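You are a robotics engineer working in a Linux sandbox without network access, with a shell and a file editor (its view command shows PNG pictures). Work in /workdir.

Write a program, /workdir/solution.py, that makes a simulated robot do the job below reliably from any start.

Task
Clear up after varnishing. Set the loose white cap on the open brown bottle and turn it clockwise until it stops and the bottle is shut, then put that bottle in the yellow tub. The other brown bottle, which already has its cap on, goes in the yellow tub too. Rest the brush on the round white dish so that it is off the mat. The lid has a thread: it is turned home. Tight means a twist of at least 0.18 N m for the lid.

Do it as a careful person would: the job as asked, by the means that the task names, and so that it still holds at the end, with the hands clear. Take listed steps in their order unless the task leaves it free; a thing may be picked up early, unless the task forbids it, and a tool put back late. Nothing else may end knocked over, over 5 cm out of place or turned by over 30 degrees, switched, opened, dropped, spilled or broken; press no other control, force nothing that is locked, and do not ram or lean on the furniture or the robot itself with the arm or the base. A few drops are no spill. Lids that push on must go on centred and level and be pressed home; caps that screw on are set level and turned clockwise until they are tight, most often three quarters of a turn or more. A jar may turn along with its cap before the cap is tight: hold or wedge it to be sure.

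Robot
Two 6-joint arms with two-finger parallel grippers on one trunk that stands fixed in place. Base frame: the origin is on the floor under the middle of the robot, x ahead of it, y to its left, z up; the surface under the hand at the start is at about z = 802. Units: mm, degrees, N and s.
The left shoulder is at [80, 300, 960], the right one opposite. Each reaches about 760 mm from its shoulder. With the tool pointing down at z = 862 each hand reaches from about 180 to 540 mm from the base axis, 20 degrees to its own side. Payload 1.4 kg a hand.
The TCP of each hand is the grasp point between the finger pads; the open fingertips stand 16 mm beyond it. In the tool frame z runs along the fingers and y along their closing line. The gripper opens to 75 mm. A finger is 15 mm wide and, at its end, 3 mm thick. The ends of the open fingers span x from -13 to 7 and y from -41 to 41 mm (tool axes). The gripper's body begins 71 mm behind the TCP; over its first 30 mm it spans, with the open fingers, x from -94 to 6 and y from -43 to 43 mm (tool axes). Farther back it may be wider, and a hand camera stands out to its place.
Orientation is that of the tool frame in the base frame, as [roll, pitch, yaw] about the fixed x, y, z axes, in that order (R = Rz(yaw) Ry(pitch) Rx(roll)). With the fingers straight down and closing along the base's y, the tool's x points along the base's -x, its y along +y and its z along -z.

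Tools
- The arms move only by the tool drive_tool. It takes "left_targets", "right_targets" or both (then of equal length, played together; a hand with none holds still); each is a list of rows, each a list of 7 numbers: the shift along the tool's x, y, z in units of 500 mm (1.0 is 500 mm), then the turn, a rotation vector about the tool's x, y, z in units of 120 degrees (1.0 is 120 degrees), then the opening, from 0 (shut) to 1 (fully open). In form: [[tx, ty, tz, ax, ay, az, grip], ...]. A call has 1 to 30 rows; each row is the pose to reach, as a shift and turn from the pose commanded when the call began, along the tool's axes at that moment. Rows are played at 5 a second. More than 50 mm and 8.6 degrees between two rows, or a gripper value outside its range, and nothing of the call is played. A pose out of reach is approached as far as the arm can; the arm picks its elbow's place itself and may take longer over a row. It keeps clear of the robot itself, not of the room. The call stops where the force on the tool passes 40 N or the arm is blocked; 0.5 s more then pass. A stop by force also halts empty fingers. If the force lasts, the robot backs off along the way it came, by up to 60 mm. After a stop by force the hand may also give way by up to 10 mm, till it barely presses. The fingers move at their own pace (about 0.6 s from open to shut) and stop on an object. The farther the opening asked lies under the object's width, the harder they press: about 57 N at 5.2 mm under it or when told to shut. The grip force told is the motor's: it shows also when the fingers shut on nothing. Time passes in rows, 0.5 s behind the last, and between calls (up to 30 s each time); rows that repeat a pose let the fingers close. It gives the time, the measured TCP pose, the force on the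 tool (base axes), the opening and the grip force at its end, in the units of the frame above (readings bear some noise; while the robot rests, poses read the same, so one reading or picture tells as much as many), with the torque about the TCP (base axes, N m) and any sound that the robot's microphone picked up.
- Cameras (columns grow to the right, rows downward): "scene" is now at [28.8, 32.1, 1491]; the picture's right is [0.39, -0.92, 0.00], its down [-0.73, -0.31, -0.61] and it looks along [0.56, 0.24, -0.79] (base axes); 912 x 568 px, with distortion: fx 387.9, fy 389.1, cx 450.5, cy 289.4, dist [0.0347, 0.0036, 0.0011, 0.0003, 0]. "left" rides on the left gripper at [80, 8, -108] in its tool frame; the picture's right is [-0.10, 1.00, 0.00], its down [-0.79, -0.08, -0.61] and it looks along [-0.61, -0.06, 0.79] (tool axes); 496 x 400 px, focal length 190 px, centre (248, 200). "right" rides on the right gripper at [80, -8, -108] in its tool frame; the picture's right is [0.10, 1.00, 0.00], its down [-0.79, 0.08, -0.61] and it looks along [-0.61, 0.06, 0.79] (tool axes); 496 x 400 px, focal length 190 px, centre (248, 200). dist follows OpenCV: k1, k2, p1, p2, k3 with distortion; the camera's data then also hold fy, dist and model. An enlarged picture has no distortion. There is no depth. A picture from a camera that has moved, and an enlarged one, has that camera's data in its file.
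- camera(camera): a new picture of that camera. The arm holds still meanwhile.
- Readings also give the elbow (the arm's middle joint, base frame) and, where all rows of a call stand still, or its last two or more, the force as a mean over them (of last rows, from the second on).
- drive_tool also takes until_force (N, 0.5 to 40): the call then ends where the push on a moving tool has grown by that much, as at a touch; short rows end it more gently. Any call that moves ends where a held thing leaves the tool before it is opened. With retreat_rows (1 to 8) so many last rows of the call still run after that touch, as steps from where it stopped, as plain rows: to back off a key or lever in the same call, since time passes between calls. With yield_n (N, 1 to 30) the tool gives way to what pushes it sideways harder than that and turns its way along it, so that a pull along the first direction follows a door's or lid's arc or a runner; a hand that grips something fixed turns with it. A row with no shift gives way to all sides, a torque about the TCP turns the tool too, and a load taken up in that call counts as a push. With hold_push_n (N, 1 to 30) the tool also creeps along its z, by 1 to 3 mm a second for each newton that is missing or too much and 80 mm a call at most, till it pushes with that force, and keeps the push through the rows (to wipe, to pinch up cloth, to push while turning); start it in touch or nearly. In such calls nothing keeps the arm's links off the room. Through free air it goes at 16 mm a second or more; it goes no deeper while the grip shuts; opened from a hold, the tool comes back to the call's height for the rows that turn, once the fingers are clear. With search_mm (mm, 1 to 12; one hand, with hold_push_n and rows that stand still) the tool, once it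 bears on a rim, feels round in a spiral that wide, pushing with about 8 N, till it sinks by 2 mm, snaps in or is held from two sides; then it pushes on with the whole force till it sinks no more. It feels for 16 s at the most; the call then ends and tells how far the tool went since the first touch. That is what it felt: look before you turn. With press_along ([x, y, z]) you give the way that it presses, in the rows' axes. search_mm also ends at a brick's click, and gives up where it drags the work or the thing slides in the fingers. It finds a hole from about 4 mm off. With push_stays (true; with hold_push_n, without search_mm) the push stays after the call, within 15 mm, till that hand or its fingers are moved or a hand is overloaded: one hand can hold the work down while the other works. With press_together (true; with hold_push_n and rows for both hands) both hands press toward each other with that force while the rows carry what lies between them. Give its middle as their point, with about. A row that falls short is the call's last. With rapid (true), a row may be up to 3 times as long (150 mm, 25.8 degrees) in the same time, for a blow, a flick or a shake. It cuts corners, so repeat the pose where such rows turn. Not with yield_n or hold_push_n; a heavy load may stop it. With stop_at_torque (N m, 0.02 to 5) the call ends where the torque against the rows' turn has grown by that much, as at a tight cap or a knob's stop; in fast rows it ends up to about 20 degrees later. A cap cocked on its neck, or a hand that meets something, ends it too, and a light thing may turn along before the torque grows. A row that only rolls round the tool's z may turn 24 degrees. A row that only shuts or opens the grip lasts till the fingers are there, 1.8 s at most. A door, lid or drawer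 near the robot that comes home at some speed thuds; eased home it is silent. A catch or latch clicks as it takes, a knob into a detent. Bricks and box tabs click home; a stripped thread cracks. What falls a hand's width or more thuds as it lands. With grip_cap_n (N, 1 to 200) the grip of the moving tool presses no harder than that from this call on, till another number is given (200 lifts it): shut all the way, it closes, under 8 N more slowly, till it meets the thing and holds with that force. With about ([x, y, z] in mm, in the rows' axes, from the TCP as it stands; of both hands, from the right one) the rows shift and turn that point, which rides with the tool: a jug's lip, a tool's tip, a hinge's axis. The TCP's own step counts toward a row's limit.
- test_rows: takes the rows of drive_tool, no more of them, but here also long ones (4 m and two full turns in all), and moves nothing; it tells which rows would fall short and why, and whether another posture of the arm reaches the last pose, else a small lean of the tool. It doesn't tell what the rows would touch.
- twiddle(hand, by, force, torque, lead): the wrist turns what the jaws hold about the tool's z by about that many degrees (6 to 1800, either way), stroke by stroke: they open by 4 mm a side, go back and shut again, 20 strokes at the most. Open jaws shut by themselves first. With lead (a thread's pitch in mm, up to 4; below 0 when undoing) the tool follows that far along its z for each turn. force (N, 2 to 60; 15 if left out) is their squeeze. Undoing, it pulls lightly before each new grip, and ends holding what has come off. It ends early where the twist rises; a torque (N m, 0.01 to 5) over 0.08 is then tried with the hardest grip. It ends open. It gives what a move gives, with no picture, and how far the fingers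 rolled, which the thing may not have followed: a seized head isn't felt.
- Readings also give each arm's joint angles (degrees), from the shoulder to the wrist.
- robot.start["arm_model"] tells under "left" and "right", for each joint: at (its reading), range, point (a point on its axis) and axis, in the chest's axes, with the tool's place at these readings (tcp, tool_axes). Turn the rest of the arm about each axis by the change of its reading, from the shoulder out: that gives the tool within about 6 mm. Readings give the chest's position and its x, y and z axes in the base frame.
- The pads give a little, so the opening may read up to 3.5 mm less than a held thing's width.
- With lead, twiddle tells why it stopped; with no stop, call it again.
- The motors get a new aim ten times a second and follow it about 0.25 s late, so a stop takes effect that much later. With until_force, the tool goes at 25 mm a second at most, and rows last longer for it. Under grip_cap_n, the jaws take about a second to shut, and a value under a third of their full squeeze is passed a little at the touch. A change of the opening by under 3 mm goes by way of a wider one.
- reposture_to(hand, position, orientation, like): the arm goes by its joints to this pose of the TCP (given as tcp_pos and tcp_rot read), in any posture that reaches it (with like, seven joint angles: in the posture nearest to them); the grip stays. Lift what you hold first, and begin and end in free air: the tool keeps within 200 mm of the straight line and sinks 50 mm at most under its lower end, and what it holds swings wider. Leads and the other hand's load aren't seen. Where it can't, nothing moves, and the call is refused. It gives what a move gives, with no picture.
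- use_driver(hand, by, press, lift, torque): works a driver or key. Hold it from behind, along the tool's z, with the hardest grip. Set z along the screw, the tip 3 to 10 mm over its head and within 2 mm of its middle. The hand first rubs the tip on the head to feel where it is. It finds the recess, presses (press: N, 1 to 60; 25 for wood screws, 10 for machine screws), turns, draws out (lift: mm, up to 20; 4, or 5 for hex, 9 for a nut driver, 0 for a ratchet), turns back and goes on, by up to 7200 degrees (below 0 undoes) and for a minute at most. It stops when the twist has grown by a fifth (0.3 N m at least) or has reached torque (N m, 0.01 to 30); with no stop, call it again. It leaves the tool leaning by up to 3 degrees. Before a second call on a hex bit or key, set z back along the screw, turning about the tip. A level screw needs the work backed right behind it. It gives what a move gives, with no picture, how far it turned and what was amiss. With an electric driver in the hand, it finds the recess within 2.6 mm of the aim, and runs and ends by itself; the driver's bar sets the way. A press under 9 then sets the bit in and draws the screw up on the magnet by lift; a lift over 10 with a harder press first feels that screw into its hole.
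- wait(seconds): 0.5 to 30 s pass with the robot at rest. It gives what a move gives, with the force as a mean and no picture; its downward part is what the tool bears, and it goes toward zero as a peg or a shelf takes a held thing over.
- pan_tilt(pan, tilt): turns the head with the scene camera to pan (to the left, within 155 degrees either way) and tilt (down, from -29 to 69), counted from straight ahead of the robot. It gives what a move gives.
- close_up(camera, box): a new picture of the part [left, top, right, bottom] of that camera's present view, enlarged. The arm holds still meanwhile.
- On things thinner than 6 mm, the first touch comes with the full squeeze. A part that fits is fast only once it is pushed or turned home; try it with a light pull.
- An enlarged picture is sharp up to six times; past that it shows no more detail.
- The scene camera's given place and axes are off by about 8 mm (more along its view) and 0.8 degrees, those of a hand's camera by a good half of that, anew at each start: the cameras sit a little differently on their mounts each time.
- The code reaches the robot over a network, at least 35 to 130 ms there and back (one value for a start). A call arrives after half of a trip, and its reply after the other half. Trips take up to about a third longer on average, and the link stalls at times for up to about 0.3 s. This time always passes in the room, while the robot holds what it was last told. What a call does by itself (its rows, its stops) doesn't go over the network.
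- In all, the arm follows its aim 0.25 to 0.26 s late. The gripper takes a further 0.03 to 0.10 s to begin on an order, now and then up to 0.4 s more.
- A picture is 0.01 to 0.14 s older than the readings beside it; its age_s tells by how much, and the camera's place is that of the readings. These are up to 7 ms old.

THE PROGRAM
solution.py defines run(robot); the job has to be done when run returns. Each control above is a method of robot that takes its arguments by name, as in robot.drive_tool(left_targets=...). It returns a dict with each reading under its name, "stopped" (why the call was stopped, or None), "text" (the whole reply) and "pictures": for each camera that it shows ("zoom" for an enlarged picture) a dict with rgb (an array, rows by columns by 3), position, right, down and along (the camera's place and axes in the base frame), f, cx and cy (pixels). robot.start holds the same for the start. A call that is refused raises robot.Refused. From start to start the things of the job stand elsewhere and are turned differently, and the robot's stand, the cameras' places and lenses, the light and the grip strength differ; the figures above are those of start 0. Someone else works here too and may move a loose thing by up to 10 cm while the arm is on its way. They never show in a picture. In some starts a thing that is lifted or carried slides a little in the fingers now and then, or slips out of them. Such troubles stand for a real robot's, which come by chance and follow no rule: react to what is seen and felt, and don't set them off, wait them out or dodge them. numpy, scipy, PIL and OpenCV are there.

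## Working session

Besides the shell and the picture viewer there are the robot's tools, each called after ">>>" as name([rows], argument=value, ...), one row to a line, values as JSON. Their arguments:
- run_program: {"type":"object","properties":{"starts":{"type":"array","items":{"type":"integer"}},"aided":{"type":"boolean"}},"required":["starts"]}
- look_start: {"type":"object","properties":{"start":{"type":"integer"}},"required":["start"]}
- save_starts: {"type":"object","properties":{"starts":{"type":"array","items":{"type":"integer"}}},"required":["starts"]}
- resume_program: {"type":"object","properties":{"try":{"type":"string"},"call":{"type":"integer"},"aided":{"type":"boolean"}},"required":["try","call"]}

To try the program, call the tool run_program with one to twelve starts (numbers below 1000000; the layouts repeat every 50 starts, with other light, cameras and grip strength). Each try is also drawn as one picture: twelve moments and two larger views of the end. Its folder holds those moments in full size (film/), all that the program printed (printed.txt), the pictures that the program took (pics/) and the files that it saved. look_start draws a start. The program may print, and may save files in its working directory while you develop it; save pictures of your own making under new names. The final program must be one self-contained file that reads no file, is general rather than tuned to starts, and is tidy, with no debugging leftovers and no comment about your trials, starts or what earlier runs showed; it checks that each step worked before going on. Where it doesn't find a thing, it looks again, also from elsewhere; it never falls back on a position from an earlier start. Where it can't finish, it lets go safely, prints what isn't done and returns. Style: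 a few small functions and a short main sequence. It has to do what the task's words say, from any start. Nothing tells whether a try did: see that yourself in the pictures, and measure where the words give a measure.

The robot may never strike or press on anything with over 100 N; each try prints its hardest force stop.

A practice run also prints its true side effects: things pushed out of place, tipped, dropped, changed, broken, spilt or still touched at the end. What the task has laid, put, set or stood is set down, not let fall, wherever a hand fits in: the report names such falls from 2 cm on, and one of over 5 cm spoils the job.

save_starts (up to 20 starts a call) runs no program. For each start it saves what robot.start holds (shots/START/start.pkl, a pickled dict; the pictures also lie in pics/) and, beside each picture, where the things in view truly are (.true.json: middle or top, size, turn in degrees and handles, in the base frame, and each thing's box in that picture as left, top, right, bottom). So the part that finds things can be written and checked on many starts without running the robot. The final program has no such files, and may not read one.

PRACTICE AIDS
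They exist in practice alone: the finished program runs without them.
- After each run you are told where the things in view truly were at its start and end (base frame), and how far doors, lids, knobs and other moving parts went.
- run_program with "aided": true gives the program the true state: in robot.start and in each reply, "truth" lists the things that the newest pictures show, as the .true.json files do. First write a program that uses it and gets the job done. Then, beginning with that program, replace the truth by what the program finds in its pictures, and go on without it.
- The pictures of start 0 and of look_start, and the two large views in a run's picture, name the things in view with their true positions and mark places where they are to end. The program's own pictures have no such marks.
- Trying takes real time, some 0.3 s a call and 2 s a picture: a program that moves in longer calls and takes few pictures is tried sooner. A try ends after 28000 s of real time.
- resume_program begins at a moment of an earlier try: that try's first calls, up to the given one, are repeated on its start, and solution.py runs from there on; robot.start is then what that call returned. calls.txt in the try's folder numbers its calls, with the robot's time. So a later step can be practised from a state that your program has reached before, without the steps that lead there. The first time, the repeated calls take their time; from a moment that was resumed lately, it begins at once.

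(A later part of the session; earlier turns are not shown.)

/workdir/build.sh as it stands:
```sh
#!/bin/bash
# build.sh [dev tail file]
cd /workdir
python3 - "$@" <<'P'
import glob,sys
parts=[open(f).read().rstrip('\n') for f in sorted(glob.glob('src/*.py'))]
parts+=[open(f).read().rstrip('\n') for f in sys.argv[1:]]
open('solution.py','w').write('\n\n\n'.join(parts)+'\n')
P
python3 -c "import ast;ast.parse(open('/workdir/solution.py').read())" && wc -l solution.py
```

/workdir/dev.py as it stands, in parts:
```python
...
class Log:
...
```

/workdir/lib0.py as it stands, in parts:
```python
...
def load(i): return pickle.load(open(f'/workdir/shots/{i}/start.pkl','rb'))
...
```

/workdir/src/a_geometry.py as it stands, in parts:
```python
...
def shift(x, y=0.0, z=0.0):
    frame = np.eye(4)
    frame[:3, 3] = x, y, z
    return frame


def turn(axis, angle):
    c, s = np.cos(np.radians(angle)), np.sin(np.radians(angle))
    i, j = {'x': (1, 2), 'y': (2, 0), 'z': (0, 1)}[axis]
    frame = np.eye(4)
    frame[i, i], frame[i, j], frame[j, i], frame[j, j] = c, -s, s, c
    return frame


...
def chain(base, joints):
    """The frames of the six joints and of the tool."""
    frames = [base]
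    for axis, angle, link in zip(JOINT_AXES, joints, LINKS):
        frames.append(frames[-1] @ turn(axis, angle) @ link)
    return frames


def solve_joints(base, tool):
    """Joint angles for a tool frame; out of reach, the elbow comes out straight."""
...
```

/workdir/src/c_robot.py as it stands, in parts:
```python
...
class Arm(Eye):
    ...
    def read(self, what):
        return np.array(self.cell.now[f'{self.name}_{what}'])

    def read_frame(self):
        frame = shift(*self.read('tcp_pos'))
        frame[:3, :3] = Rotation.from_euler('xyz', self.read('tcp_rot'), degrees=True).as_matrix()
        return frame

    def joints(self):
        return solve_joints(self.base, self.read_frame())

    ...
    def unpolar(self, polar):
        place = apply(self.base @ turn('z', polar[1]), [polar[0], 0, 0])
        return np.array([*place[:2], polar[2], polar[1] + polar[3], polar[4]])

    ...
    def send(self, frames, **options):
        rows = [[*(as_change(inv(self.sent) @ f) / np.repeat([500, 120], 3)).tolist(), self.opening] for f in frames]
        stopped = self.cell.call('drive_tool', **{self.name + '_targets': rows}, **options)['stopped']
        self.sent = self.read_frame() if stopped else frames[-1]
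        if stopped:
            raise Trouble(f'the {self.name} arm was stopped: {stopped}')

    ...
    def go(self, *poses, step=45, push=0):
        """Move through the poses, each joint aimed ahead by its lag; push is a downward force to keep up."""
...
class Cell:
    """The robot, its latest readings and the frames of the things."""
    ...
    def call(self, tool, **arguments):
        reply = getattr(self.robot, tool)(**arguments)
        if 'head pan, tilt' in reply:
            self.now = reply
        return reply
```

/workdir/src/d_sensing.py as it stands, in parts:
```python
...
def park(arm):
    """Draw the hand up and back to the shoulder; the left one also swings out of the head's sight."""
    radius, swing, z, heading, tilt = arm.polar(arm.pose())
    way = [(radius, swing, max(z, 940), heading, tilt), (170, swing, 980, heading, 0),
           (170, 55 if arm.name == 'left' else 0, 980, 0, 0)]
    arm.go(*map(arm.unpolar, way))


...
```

View /workdir/v/t.png

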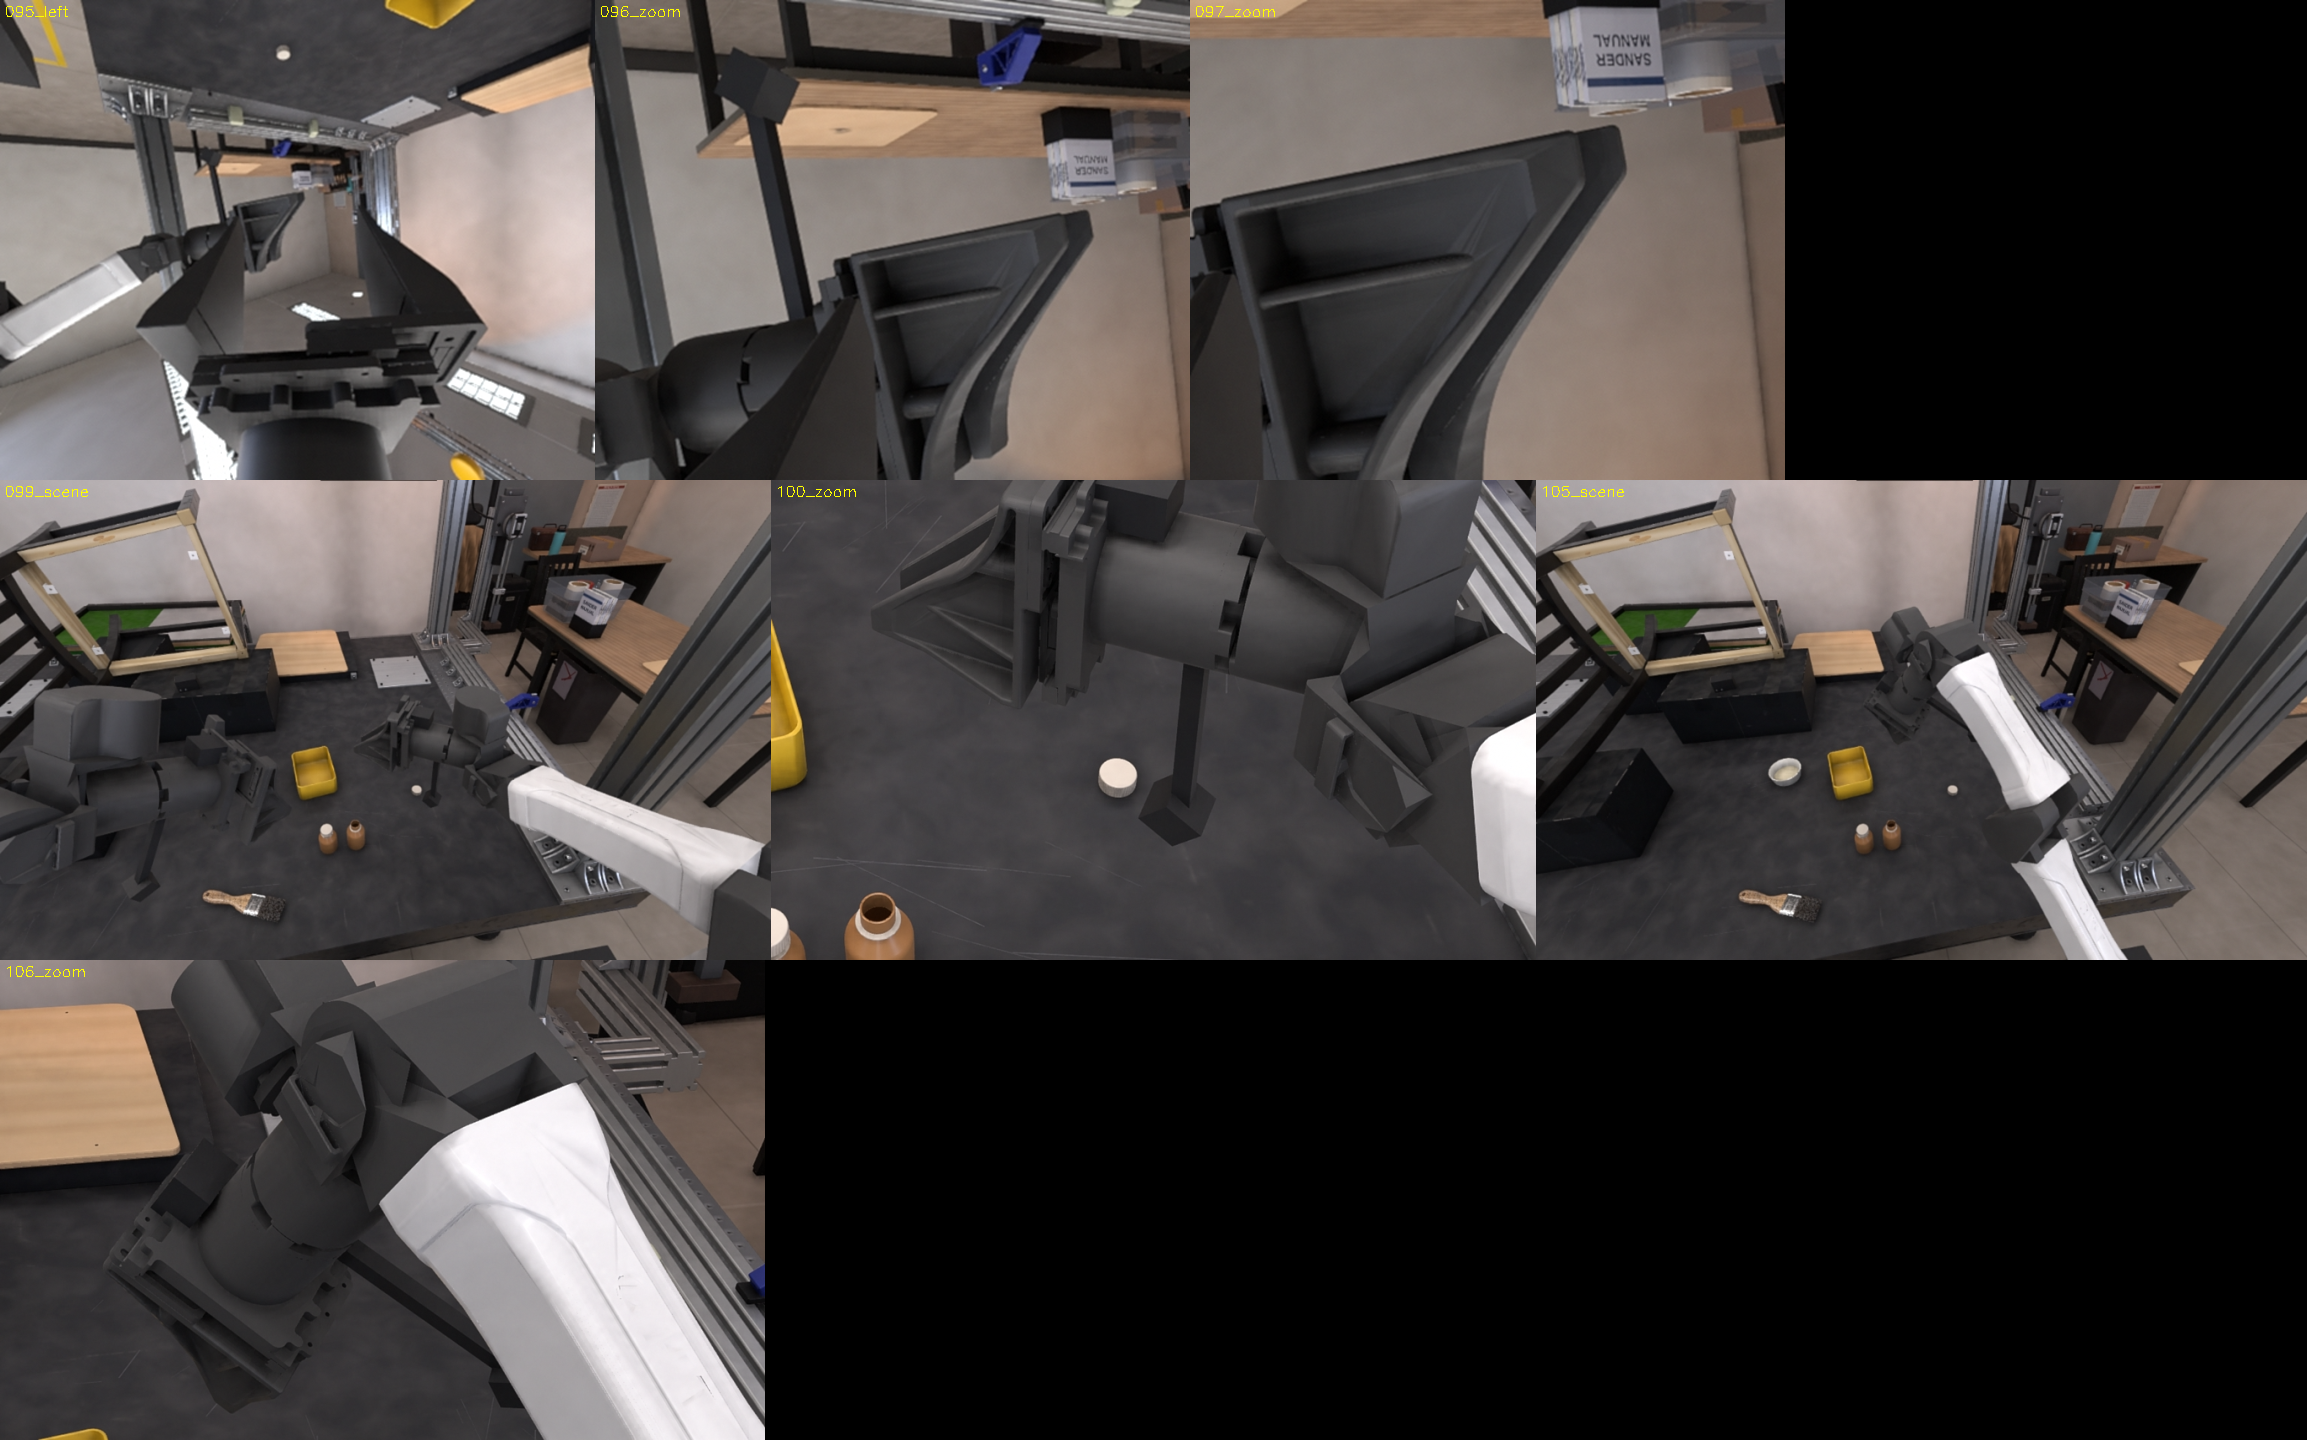

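```bash
cd /workdir && cat > t17.py <<'E'
import pickle,numpy as np
np.set_printoptions(precision=2,suppress=True,linewidth=220)
o=pickle.load(open('runs/012_start7/steps.pkl','rb'))
for i,j in enumerate((2,1,3,0)):
    A=np.array([x[1] for x in o if x[0]==j]); Q=np.array([x[2] for x in o if x[0]==j]); R=np.array([x[3] for x in o if x[0]==j])
    print('joint',j); print((A-Q)[:30,j]); print((A-Q)[30:,j]); print(' read', (R[:,j]-R[0,j])[:30]);print(' read', (R[:,j]-R[0,j])[30:]); print(' others sd',(A-Q).std(0))
E
python3 t17.py
```

```text
joint 2
[ 0.15  0.36 -0.08 -0.14 -0.69 -0.52 -0.32 -0.44 -0.12 -0.37 -0.32 -0.3   0.02 -0.95 -1.04 -0.14 -0.01  0.12  0.02 -0.72 -0.74 -0.71 -0.48 -0.41 -0.6  -0.5  -0.88 -0.74 -0.64 -0.61]
[-0.33 -0.58 -0.64  0.   -0.13 -0.39 -0.25 -0.73 -0.81 -0.49 -0.4  -0.52  0.03 -0.03 -0.12 -0.23 -0.34 -1.22 -1.33 -1.23  0.27  0.53  0.4   0.27 -0.1   0.23  0.01  0.16  0.06 -0.  ]
 read [ 0.  -0.1  0.5  0.5  1.2  1.2  1.2  1.2  1.1  1.4  1.5  1.5  1.5  2.5  2.5  1.9  1.9  1.9  2.   2.9  2.9  2.9  2.8  2.8  3.2  3.2  3.8  3.8  3.8  3.8]
 read [3.4 3.4 3.4 2.7 2.6 2.7 2.7 3.1 3.  2.4 2.3 2.3 1.9 1.9 1.6 1.6 1.6 2.3 2.3 2.2 0.9 0.6 0.5 0.6 0.6 0.2 0.3 0.3 0.2 0.1]
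 others sd [0.06 0.08 0.42 0.27 0.03 0.15]
joint 1
[0.25 0.29 0.37 0.49 0.63 0.66 0.82 0.35 0.54 0.59 0.68 0.64 0.75 0.93 0.78 0.79 0.89 0.85 1.04 0.25 0.23 0.45 0.47 0.54 0.64 0.73 0.86 0.86 1.   1.08]
[ 0.95  0.74  0.72  0.46  0.37  0.31  0.12  0.03 -0.03 -0.23 -0.33 -0.31 -0.54 -0.56 -0.62 -0.74 -0.76 -0.82 -0.85 -1.04 -0.46 -0.47 -0.67 -0.67 -0.76 -0.92 -0.91 -1.08 -1.22 -1.28]
 read [0.  0.  0.  0.  0.  0.  0.  0.5 0.6 0.6 0.6 0.7 0.7 0.7 0.8 0.9 0.9 1.  1.  1.9 2.  2.  2.  2.  2.  2.  2.  2.  2.1 2. ]
 read [2.1 2.2 2.1 2.3 2.4 2.3 2.3 2.3 2.3 2.3 2.3 2.3 2.3 2.2 2.2 2.2 2.1 2.1 2.1 2.1 1.5 1.4 1.4 1.4 1.4 1.4 1.4 1.4 1.4 1.3]
 others sd [0.06 0.69 0.41 0.31 0.04 0.03]
joint 3
[-0.25 -0.17  0.01  0.11  0.13 -0.04  0.08 -0.13 -0.19 -0.07  0.11  0.12  0.15  0.42  0.53 -0.08 -0.04 -0.17 -0.1   0.11 -0.03 -0.04  0.02  0.03  0.13  0.07  0.16 -0.08 -0.02 -0.07]
[-0.38 -0.37 -0.59 -0.56 -0.38 -0.5  -0.56  0.06 -0.25 -0.27 -0.25 -0.35 -0.42 -0.44 -0.54 -0.5  -0.58 -0.58 -0.8  -0.92 -0.87 -0.95 -0.12 -0.22 -0.32 -0.22 -0.35  0.41  0.47  0.42]
 read [0.  0.  0.1 0.1 0.2 0.3 0.3 0.7 0.8 0.7 0.8 0.8 0.8 0.7 0.8 1.5 1.5 1.7 1.7 1.7 2.  2.  2.1 2.1 2.1 2.3 2.3 2.5 2.5 2.7]
 read [ 3.   3.   2.9  2.9  2.6  2.6  2.6  1.9  2.   2.   1.9  1.9  1.8  1.7  1.7  1.7  1.6  1.6  1.6  1.6  1.6  1.6  0.5  0.5  0.5  0.4  0.4 -0.6 -0.6 -0.6]
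 others sd [0.05 0.29 0.41 0.33 0.05 0.04]
joint 0
[-0.01  0.1   0.12  0.17  0.15  0.14  0.15  0.15  0.18  0.26  0.3   0.26  0.27  0.3   0.34  0.25  0.16  0.11  0.2   0.17  0.14  0.11  0.2   0.12  0.21  0.17  0.19  0.15  0.09  0.1 ]
[ 0.03 -0.   -0.06 -0.09 -0.14 -0.21 -0.28 -0.32 -0.34 -0.38 -0.35 -0.4  -0.38 -0.27 -0.3  -0.29 -0.31 -0.37 -0.3  -0.33 -0.36 -0.38 -0.39 -0.36 -0.34 -0.44 -0.28 -0.3  -0.24 -0.21]
 read [0.  0.  0.1 0.1 0.2 0.4 0.4 0.5 0.6 0.6 0.7 0.8 0.9 1.  1.1 1.3 1.5 1.6 1.6 1.7 1.9 2.  2.  2.2 2.2 2.3 2.4 2.5 2.7 2.8]
 read [2.8 2.7 2.7 2.6 2.5 2.5 2.5 2.4 2.4 2.3 2.2 2.1 2.  1.8 1.7 1.6 1.5 1.5 1.3 1.2 1.1 1.1 1.  0.9 0.7 0.7 0.5 0.4 0.2 0.1]
 others sd [0.25 0.07 0.37 0.26 0.03 0.07]
```

```bash
cd /workdir && cat > t17.py <<'E'
exec(open('off.py').read())
o=pickle.load(open('runs/012_start7/steps.pkl','rb'))
base=shift(60,-300,960)
for k,(j,A,Q,R,F) in enumerate(o[:60]+o[180:210]):
    a=chain(base,A)[-1]; b=chain(base,Q)[-1]
    print(j,'lag',A-Q,'read',(R-o[0][3])[1:4],'err',(b-a)[:3,3],'F',F)
E
python3 t17.py
```

```text
2 lag [ 0.2   0.29  0.15  0.   -0.13 -0.42] read [0. 0. 0.] err [ 1.11 -1.49  3.21] F [-4.6 -2.1 -1.2]
2 lag [ 0.2   0.25  0.36 -0.07 -0.13 -0.42] read [ 0.  -0.1  0. ] err [ 1.54 -1.37  3.95] F [2.2 0.3 1.1]
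2 lag [ 0.19  0.21 -0.08 -0.09 -0.13 -0.43] read [0.  0.5 0. ] err [-0.02 -1.85  1.2 ] F [8.4 2.8 3.2]
2 lag [ 0.2   0.26 -0.14  0.02 -0.09 -0.33] read [0.  0.5 0. ] err [ 0.21 -1.83  1.44] F [ 1.2 -0.4  0. ]
2 lag [ 0.18  0.19 -0.69  0.14 -0.1  -0.35] read [ 0.1  1.2 -0.2] err [-1.25 -2.1  -2.02] F [-8.9 -3.9 -3.8]
2 lag [ 0.16  0.17 -0.52  0.08 -0.1  -0.36] read [ 0.   1.2 -0.2] err [-0.92 -1.88 -1.27] F [-3.9 -2.3 -1.6]
2 lag [ 0.16  0.13 -0.32  0.03 -0.11 -0.37] read [ 0.   1.2 -0.2] err [-0.48 -1.66 -0.63] F [-2.1 -0.5 -0.8]
2 lag [ 0.16  0.23 -0.44  0.15 -0.11 -0.37] read [ 0.1  1.2 -0.1] err [-0.44 -1.63 -0.29] F [-9.3 -4.8 -4.9]
2 lag [ 0.18  0.22 -0.12  0.03 -0.09 -0.34] read [ 0.   1.1 -0.1] err [ 0.3  -1.61  1.25] F [-0.3 -0.4 -0.1]
2 lag [ 0.3   0.2  -0.37  0.21 -0.05 -0.24] read [ 0.1  1.4 -0.2] err [ 0.44 -2.58 -0.11] F [-5.9 -3.  -1.9]
2 lag [ 0.21  0.16 -0.32  0.2  -0.04 -0.23] read [ 0.1  1.5 -0.2] err [ 0.28 -1.76 -0.17] F [4.6 1.4 2.3]
2 lag [ 0.17  0.2  -0.3   0.24 -0.16 -0.27] read [ 0.1  1.5 -0.2] err [ 0.52 -1.63  0.27] F [4.9 0.5 2. ]
2 lag [ 0.13  0.06  0.02  0.05 -0.18 -0.3 ] read [ 0.1  1.5 -0.2] err [ 0.76 -1.21  0.71] F [4.1 1.4 1.6]
2 lag [ 0.11  0.06 -0.95  0.42 -0.18 -0.32] read [ 0.1  2.5 -0.6] err [-1.2  -1.78 -4.16] F [-3.8 -2.6 -1. ]
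2 lag [ 0.12  0.19 -1.04  0.59 -0.14 -0.22] read [ 0.1  2.5 -0.6] err [-0.85 -1.65 -3.42] F [ 1.1  0.  -0.5]
2 lag [ 0.14  0.15 -0.14 -0.27 -0.13 -0.2 ] read [0.  1.9 0.2] err [-1.01 -1.93  0.22] F [-5.2 -2.1 -3.4]
2 lag [ 0.16  0.13 -0.01 -0.28 -0.12 -0.18] read [0.  1.9 0.2] err [-0.56 -1.9   0.75] F [-3.3 -1.2 -1. ]
2 lag [ 0.11  0.11  0.12 -0.29 -0.14 -0.23] read [0.1 1.9 0.2] err [-0.32 -1.37  1.29] F [-1.8 -1.4  0. ]
2 lag [ 0.12  0.12  0.02 -0.11 -0.14 -0.22] read [0.1 2.  0. ] err [ 0.13 -1.34  1.02] F [4.  1.3 3.3]
2 lag [ 0.12  0.06 -0.72  0.3  -0.14 -0.22] read [ 0.1  2.9 -0.5] err [-0.92 -1.72 -3.05] F [6.4 3.  3.1]
2 lag [ 0.09  0.1  -0.74  0.37 -0.15 -0.25] read [ 0.1  2.9 -0.5] err [-0.77 -1.39 -2.71] F [0.6 0.  0.4]
2 lag [ 0.13  0.2  -0.71  0.15 -0.1  -0.11] read [ 0.1  2.9 -0.1] err [-1.42 -1.96 -1.98] F [-3.  -2.3 -2.2]
2 lag [ 0.14  0.16 -0.48  0.06 -0.1  -0.11] read [ 0.1  2.8 -0.1] err [-0.97 -1.83 -1.15] F [1.7 1.  1.7]
2 lag [ 0.14  0.17 -0.41  0.08 -0.1  -0.11] read [ 0.1  2.8 -0.1] err [-0.62 -1.7  -0.72] F [2.8 1.5 0.6]
2 lag [ 0.13  0.12 -0.6   0.12 -0.1  -0.11] read [ 0.1  3.2 -0.2] err [-1.17 -1.87 -2.09] F [4.8 2.6 0.8]
2 lag [ 0.13  0.12 -0.5   0.12 -0.1  -0.11] read [ 0.1  3.2 -0.2] err [-0.81 -1.74 -1.56] F [5.8 2.1 1.5]
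2 lag [ 0.07  0.   -0.88  0.41 -0.09 -0.08] read [ 0.2  3.8 -0.6] err [-1.26 -1.31 -4.23] F [-1.8 -2.3 -0.9]
2 lag [ 0.08  0.01 -0.74  0.37 -0.12 -0.17] read [ 0.1  3.8 -0.6] err [-0.91 -1.28 -3.5 ] F [2.5 0.2 0.3]
2 lag [ 0.08  0.01 -0.64  0.37 -0.12 -0.17] read [ 0.1  3.8 -0.6] err [-0.55 -1.15 -2.98] F [1.3 0.4 0.3]
2 lag [ 0.06  0.1  -0.61 -0.15 -0.17 -0.28] read [0.1 3.8 0. ] err [-2.49 -1.72 -2.55] F [-2.2 -1.5 -2.8]
2 lag [ 0.03  0.11 -0.33 -0.14 -0.1  -0.12] read [0.1 3.4 0. ] err [-1.55 -1.05 -0.98] F [6.3 1.4 1.7]
2 lag [ 0.08  0.16 -0.58  0.06 -0.08 -0.07] read [ 0.1  3.4 -0.1] err [-1.51 -1.48 -1.7 ] F [-2.8 -1.6 -1.8]
2 lag [ 0.09  0.19 -0.64 -0.01 -0.08 -0.06] read [ 0.1  3.4 -0.1] err [-1.96 -1.71 -1.83] F [-3.6 -1.6 -3. ]
2 lag [ 0.12  0.13  0.   -0.3  -0.06 -0.03] read [0.1 2.7 0.2] err [-0.71 -1.54  0.84] F [-4.9 -1.8 -2.6]
2 lag [ 0.25  0.21 -0.13 -0.24 -0.09 -0.1 ] read [0.  2.6 0.2] err [-0.57 -2.67  0.81] F [5.3 3.3 2.1]
2 lag [ 0.08  0.29 -0.39 -0.16 -0.12 -0.16] read [0.1 2.7 0.2] err [-1.62 -1.6   0.18] F [-3.  -1.2 -1.1]
2 lag [ 0.05  0.12 -0.25  0.06 -0.13 -0.19] read [ 0.1  2.7 -0.2] err [-0.37 -0.83 -0.25] F [9. 3. 3.]
2 lag [ 0.13  0.14 -0.73  0.13 -0.1  -0.12] read [ 0.1  3.1 -0.2] err [-1.62 -1.96 -2.58] F [2.9 0.3 0.2]
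2 lag [ 0.08  0.13 -0.81  0.12 -0.12 -0.17] read [ 0.1  3.  -0.2] err [-2.07 -1.69 -3.11] F [-0.7 -1.3 -0.7]
2 lag [ 0.08  0.24 -0.49  0.09 -0.12 -0.17] read [ 0.1  2.4 -0.1] err [-1.02 -1.32 -0.55] F [-9.6 -4.6 -3.6]
2 lag [ 0.07  0.26 -0.4   0.07 -0.12 -0.18] read [ 0.   2.3 -0.1] err [-0.77 -1.14  0.12] F [-4.7 -1.1 -1.6]
2 lag [ 0.07  0.26 -0.52  0.1  -0.12 -0.18] read [ 0.   2.3 -0.1] err [-1.12 -1.27 -0.51] F [-5.8 -2.  -2.2]
2 lag [ 0.07  0.13  0.03 -0.33 -0.12 -0.17] read [0.  1.9 0.1] err [-0.86 -1.2   0.95] F [-5.4 -2.2 -2.4]
2 lag [ 0.07  0.12 -0.03 -0.26 -0.08 -0.08] read [0.  1.9 0.1] err [-0.81 -1.13  0.62] F [-1.2 -1.  -0.3]
2 lag [ 0.22  0.28 -0.12 -0.22 -0.06 -0.04] read [0.  1.6 0.2] err [-0.55 -2.35  1.48] F [ 0.8  0.3 -0.2]
2 lag [ 0.07  0.3  -0.23 -0.23 -0.14  0.01] read [0.  1.6 0.2] err [-1.3  -1.58  1.04] F [-2.4 -1.2 -1.7]
2 lag [ 0.07  0.29 -0.34 -0.22 -0.1   0.1 ] read [0.  1.6 0.2] err [-1.64 -1.61  0.41] F [-4.1 -1.5 -0.8]
2 lag [ 0.02  0.29 -1.22  0.66 -0.12  0.06] read [ 0.1  2.3 -0.6] err [-1.38 -1.13 -3.43] F [-4.5 -2.3 -2.2]
2 lag [ 0.05  0.31 -1.33  0.65 -0.11  0.08] read [ 0.   2.3 -0.7] err [-1.72 -1.46 -3.87] F [-3.6 -1.4 -2.9]
2 lag [ 0.03  0.25 -1.23  0.62 -0.11  0.07] read [ 0.   2.2 -0.6] err [-1.56 -1.28 -3.91] F [-2.4 -1.9 -1.7]
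2 lag [ 0.07  0.17  0.27 -0.3  -0.09  0.1 ] read [0.  0.9 0.1] err [ 0.1  -1.01  2.55] F [-5.7 -3.2 -2.6]
2 lag [ 0.04  0.03  0.53 -0.23 -0.1   0.07] read [0.1 0.6 0. ] err [ 1.16 -0.33  2.91] F [2.5 0.3 1.6]
2 lag [ 0.03  0.05  0.4  -0.21 -0.11  0.06] read [0.1 0.5 0. ] err [ 0.72 -0.36  2.37] F [2.5 0.  1.6]
2 lag [ 0.03  0.05  0.27 -0.19 -0.11  0.06] read [0.1 0.6 0. ] err [ 0.38 -0.48  1.73] F [2.3 1.2 1.4]
2 lag [ 0.03  0.2  -0.1  -0.17 -0.11  0.06] read [0.1 0.6 0.1] err [-0.75 -0.9   0.98] F [-4.9 -2.3 -2. ]
2 lag [ 0.06  0.26  0.23 -0.35 -0.09  0.09] read [0.  0.2 0.3] err [-0.29 -1.03  3.04] F [4.2 1.6 2.5]
2 lag [ 0.    0.18  0.01 -0.15 -0.12  0.03] read [0.1 0.3 0.1] err [-0.42 -0.55  1.4 ] F [-0.2 -0.8  1.1]
2 lag [ 0.09  0.16  0.16 -0.39 -0.12  0.03] read [0.  0.3 0.2] err [-0.56 -1.47  1.85] F [-0.8  0.4  0.3]
2 lag [ 0.05  0.15  0.06 -0.37 -0.1   0.08] read [0.  0.2 0.2] err [-0.99 -1.19  1.21] F [-4.1 -1.6 -2.3]
2 lag [ 0.01  0.17 -0.   -0.33 -0.11  0.04] read [0.  0.1 0.2] err [-1.12 -0.92  1.06] F [-4.7 -1.8 -2.6]
0 lag [-0.01 -0.16 -0.83  0.33 -0.03  0.02] read [ 0.4  0.9 -0.4] err [-1.52 -0.54 -5.54] F [-1.4  0.3 -1.7]
0 lag [ 0.1  -0.18 -0.61  0.13 -0.02  0.03] read [ 0.4  0.7 -0.3] err [-1.21 -1.47 -4.74] F [-2.3 -0.9 -2.4]
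0 lag [ 0.12 -0.15 -0.56  0.14 -0.05 -0.04] read [ 0.4  0.6 -0.3] err [-0.9  -1.59 -4.14] F [-2.4 -1.1 -1.9]
0 lag [ 0.17 -0.12 -0.19  0.05 -0.03  0.  ] read [0.4 0.2 0. ] err [ 0.1  -1.61 -2.04] F [-6.2 -3.4 -3. ]
0 lag [ 0.15 -0.13  0.16 -0.4  -0.04 -0.01] read [0.4 0.  0.2] err [-0.49 -1.74 -0.64] F [-9.4 -4.5 -3.5]
0 lag [ 0.14 -0.13  0.52 -0.46 -0.04 -0.02] read [ 0.4 -0.4  0.3] err [ 0.43 -1.26  1.26] F [-9.7 -4.2 -3.8]
0 lag [ 0.15 -0.15  0.67 -0.49 -0.04 -0.02] read [ 0.4 -0.5  0.4] err [ 0.84 -1.18  1.86] F [-0.9 -0.8 -1.5]
0 lag [ 0.15 -0.23  0.5  -0.34 -0.04 -0.01] read [ 0.4 -0.3  0.2] err [ 0.85 -1.2   0.46] F [4.7 0.9 2.6]
0 lag [ 0.18 -0.17  0.11 -0.21 -0.03  0.01] read [ 0.4 -0.1  0.2] err [ 0.17 -1.72 -1.04] F [5.3 1.3 1. ]
0 lag [ 0.26 -0.15  0.05 -0.17 -0.03 -0.  ] read [ 0.4 -0.1  0.2] err [ 0.38 -2.44 -1.14] F [5.2 1.5 1.4]
0 lag [ 0.3  -0.2   0.24 -0.3  -0.02  0.03] read [ 0.4 -0.1  0.2] err [ 0.6  -2.66 -0.74] F [ 3.3 -0.1  1.2]
0 lag [ 0.26 -0.14 -0.1  -0.02 -0.04 -0.01] read [0.4 0.1 0. ] err [ 0.42 -2.38 -1.74] F [4.9 1.1 1.9]
0 lag [ 0.27 -0.16 -0.07 -0.04 -0.07 -0.08] read [0.4 0.1 0. ] err [ 0.54 -2.5  -1.74] F [4.2 2.  2. ]
0 lag [ 0.3  -0.15 -0.21  0.1  -0.02  0.03] read [ 0.4  0.3 -0.2] err [ 0.66 -2.61 -2.34] F [4.9 0.8 1.8]
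0 lag [ 0.34 -0.15 -0.25  0.13 -0.    0.07] read [ 0.4  0.3 -0.2] err [ 0.79 -2.93 -2.44] F [5.3 1.7 1.3]
0 lag [ 0.25 -0.18 -0.24  0.15  0.    0.08] read [ 0.4  0.3 -0.2] err [ 0.61 -2.15 -2.64] F [ 3.4 -0.1  0.8]
0 lag [ 0.16 -0.16 -0.36  0.26 -0.04 -0.01] read [ 0.4  0.4 -0.3] err [ 0.34 -1.46 -3.04] F [2.9 0.  0.4]
0 lag [ 0.11 -0.19 -0.29  0.22 -0.06 -0.05] read [ 0.4  0.4 -0.3] err [ 0.27 -1.08 -2.94] F [2.1 1.  1.2]
0 lag [ 0.2  -0.17 -0.29  0.2  -0.06 -0.06] read [ 0.4  0.4 -0.3] err [ 0.5  -1.79 -2.84] F [ 2.2 -0.3 -0.1]
0 lag [ 0.17 -0.18 -0.3   0.22 -0.03  0.  ] read [ 0.4  0.4 -0.3] err [ 0.43 -1.51 -2.94] F [2.7 1.7 1.7]
0 lag [ 0.14 -0.18 -0.3   0.22 -0.04 -0.02] read [ 0.4  0.4 -0.3] err [ 0.36 -1.32 -2.94] F [3.4 0.7 1.1]
0 lag [ 0.11 -0.13 -0.4   0.26 -0.06 -0.05] read [ 0.4  0.4 -0.3] err [ 0.09 -1.14 -2.94] F [ 3.   0.9 -0.1]
0 lag [ 0.2  -0.14 -0.38  0.25 -0.02  0.04] read [ 0.4  0.4 -0.3] err [ 0.43 -1.85 -2.94] F [2.5 0.7 1.2]
0 lag [ 0.12 -0.23 -0.58  0.25 -0.06 -0.04] read [ 0.4  0.7 -0.4] err [-0.53 -1.46 -4.84] F [-0.4 -1.1 -1. ]
0 lag [ 0.21 -0.21 -0.6   0.24 -0.06 -0.05] read [ 0.4  0.7 -0.4] err [-0.3  -2.27 -4.74] F [ 2.  -0.4 -0.8]
0 lag [ 0.17 -0.17 -0.64  0.25 -0.03  0.01] read [ 0.4  0.7 -0.4] err [-0.56 -1.98 -4.64] F [-1.1 -0.8 -2. ]
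0 lag [ 0.19 -0.2  -0.59  0.23 -0.02  0.03] read [ 0.4  0.7 -0.4] err [-0.42 -2.09 -4.64] F [-0.2 -1.1 -1. ]
0 lag [ 0.15 -0.15 -0.33  0.12 -0.04 -0.01] read [ 0.4  0.4 -0.2] err [-0.07 -1.6  -2.94] F [-6.9 -3.6 -3.9]
0 lag [ 0.09 -0.27 -0.1   0.01 -0.06 -0.06] read [ 0.4  0.4 -0.2] err [ 0.07 -1.01 -2.84] F [-2.  -2.2 -1.6]
0 lag [ 0.1  -0.11 -0.38  0.22 -0.06 -0.06] read [ 0.4  0.4 -0.2] err [ 0.02 -1.12 -2.74] F [-0.8 -1.6 -1.6]
```

```bash
cd /workdir && cat > exp/e5.py <<'E'
def run(robot):
    robot = dev.Log(robot)
    cell = Cell(robot)
    for arm in cell.arms:
        cell.call('reposture_to', hand=arm.name, position=arm.read('tcp_pos').tolist(), orientation=arm.read('tcp_rot').tolist())
        park(arm)
    arm = cell.arms[0]
    arm.go(arm.unpolar((500, 20, 960, 0, 25)))
    def rep(tag):
        print(tag, f"{cell.now['clock']:.1f}", 'lag', solve_joints(arm.base, arm.sent) - arm.joints(), 'err', (arm.read_frame() - arm.sent)[:3, 3], 'F', arm.read('wrist_force'))
    for k in range(12):
        arm.send([arm.sent]); rep('null')
    for k in range(6):
        cell.call('wait', seconds=1); rep('wait')
    for k in range(6):
        arm.send([arm.sent] * 10); rep('null10')
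    for k in range(16):
        arm.send([arm.sent @ turn('z', 0.05)]); rep('roll')
    for k in range(6):
        cell.call('wait', seconds=1); rep('wait')
    for k in range(16):
        arm.send([shift(0, 0, -0.3) @ arm.sent]); rep('z.3')
    for k in range(16):
        arm.send([shift(0, 0, -0.3 * i) @ arm.sent for i in range(1, 6)]); rep('z.3x5')
    for k in range(16):
        arm.send([shift(0, 0, 2) @ arm.sent]); rep('z+2')
    for k in range(12):
        arm.send([shift(0, 0, -2) @ arm.sent] * 6); rep('z-2 hold')
E
./build.sh exp/head.py exp/e5.py
```

```text
758 solution.py
```

>>> run_program(starts=[7])

```text
start 7: the program ran to its end; ended at 146 s after 111 calls; force stops 0; side effects: none; picture: runs/013_start7/film.png
truly, at the start (base frame, mm): varnish bottle middle [448.0, -33.0, 839.0], turned 72.0 degrees; yellow parts tub middle [657.0, 57.0, 829.0], turned 9.0 degrees; varnish bottle middle [449.0, 30.0, 835.0], turned -90.0 degrees; glue brush middle [355.0, 203.0, 808.0], turned -111.0 degrees; glue dish middle [697.0, 232.0, 816.0], turned -149.0 degrees; lid middle [569.0, -210.0, 807.0], turned -90.0 degrees; long spacer block middle [570.0, -486.0, 825.0], turned -90.0 degrees; lid middle [449.0, 30.0, 867.0], turned -90.0 degrees; taped riser block middle [602.0, 612.0, 881.0], turned -90.0 degrees; short stop block middle [585.0, 688.0, 980.0], turned -110.0 degrees
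truly, at the end (base frame, mm): varnish bottle middle [448.0, -33.0, 839.0], turned 72.0 degrees; yellow parts tub middle [657.0, 57.0, 829.0], turned 9.0 degrees; varnish bottle middle [449.0, 30.0, 835.0], turned -90.0 degrees; glue brush middle [355.0, 203.0, 808.0], turned -111.0 degrees; glue dish middle [697.0, 232.0, 816.0], turned -149.0 degrees; lid middle [569.0, -210.0, 807.0], turned -90.0 degrees; lid middle [449.0, 30.0, 867.0], turned -90.0 degrees
 -5.24] F [ 0.9  0.7 -1.1]
z+2 114.0 lag [-0.14 -0.74  0.16  0.22 -0.17  0.07] err [ 0.87  1.06 -5.14] F [-2.4 -1.5 -2.3]
z+2 114.8 lag [ 0.   -0.74  0.36  0.11 -0.15  0.11] err [ 1.67  0.06 -4.14] F [-7.2 -3.7 -3.5]
z+2 115.6 lag [-0.13 -0.53  0.19  0.28 -0.16  0.08] err [ 1.37  1.16 -3.14] F [-10.1  -4.   -3.1]
z+2 116.4 lag [-0.12 -0.52  0.27  0.19 -0.16  0.09] err [ 1.37  1.06 -2.74] F [-4.5 -1.2 -2.9]
z+2 117.2 lag [ 0.03 -0.48  0.29  0.03 -0.14  0.13] err [ 1.27 -0.34 -2.44] F [-9.5 -3.5 -3.9]
z+2 118.0 lag [ 0.04 -0.42  0.04  0.22 -0.13  0.14] err [ 1.17 -0.44 -3.14] F [-9.6 -3.5 -4.3]
z+2 118.8 lag [-0.02 -0.3   0.43  0.1  -0.16  0.09] err [ 1.97  0.36 -0.04] F [-7.  -2.7 -2.3]
z+2 119.6 lag [ 0.06 -0.23  0.11  0.25 -0.13  0.16] err [ 1.67 -0.44 -1.04] F [-5.2 -1.5 -1.9]
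z+2 120.4 lag [ 0.   -0.13  0.03  0.23 -0.15  0.11] err [ 1.17 -0.14 -0.64] F [-6.2 -2.4 -2.5]
z+2 121.2 lag [-0.04  0.04  0.2   0.3  -0.13  0.16] err [1.87 0.56 1.76] F [-5.4 -2.4 -1.7]
z+2 122.1 lag [-0.04 -0.24  0.82  0.05 -0.13  0.16] err [2.97 0.96 2.56] F [-5.5 -1.9 -2.7]
z+2 122.9 lag [-0.04 -0.28  0.81 -0.2  -0.13  0.16] err [1.97 0.56 1.86] F [-3.6 -2.  -2.1]
z+2 123.7 lag [-0.   -0.27  0.59  0.02 -0.15  0.11] err [2.17 0.26 0.96] F [-5.8 -2.4 -2.8]
z+2 124.5 lag [-0.02 -0.21  0.85 -0.   -0.16  0.09] err [2.87 0.66 2.86] F [-6.3 -2.4 -2.4]
z-2 hold 126.3 lag [ 0.01 -0.34  1.11 -0.43 -0.15  0.12] err [2.17 0.16 2.66] F [1.9 1.3 1.8]
z-2 hold 128.1 lag [-0.01 -0.46  1.65 -0.85 -0.16  0.1 ] err [2.27 0.36 4.16] F [1.9 1.1 0.5]
z-2 hold 129.9 lag [ 0.06 -0.67  1.8  -1.09 -0.12  0.16] err [ 2.07 -0.34  2.96] F [3.1 1.  1.5]
z-2 hold 131.7 lag [ 0.03 -0.81  1.52 -0.97 -0.14  0.14] err [ 1.57 -0.24  0.36] F [0.4 0.5 0.8]
z-2 hold 133.6 lag [-0.01 -0.85  1.79 -1.1  -0.16  0.1 ] err [1.87 0.26 1.36] F [3.3 0.7 3.1]
z-2 hold 135.4 lag [-0.03 -0.93  1.11 -0.64 -0.12  0.17] err [ 1.27  0.26 -2.54] F [5.4 2.1 1.4]
z-2 hold 137.2 lag [-0.05 -0.92  0.93 -0.67 -0.13  0.15] err [ 0.47  0.16 -3.44] F [4.4 1.4 1.4]
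z-2 hold 139.0 lag [-0.03 -1.11  1.36 -0.91 -0.12  0.17] err [ 1.07  0.16 -2.94] F [5.7 2.4 2. ]
z-2 hold 140.8 lag [-0.03 -1.21  1.57 -1.02 -0.12  0.17] err [ 1.37  0.26 -2.74] F [4.6 1.2 0.9]
z-2 hold 142.6 lag [-0.02 -1.25  1.24 -0.75 -0.11  0.18] err [ 1.27  0.16 -4.64] F [4.3 2.2 2. ]
z-2 hold 144.4 lag [-0.03 -1.27  1.33 -0.72 -0.12  0.17] err [ 1.67  0.36 -4.24] F [5.4 1.2 1.5]
z-2 hold 146.3 lag [-0.07 -1.3   0.91 -0.57 -0.13  0.13] err [ 0.57  0.36 -6.64] F [6.2 1.8 0.9]
```

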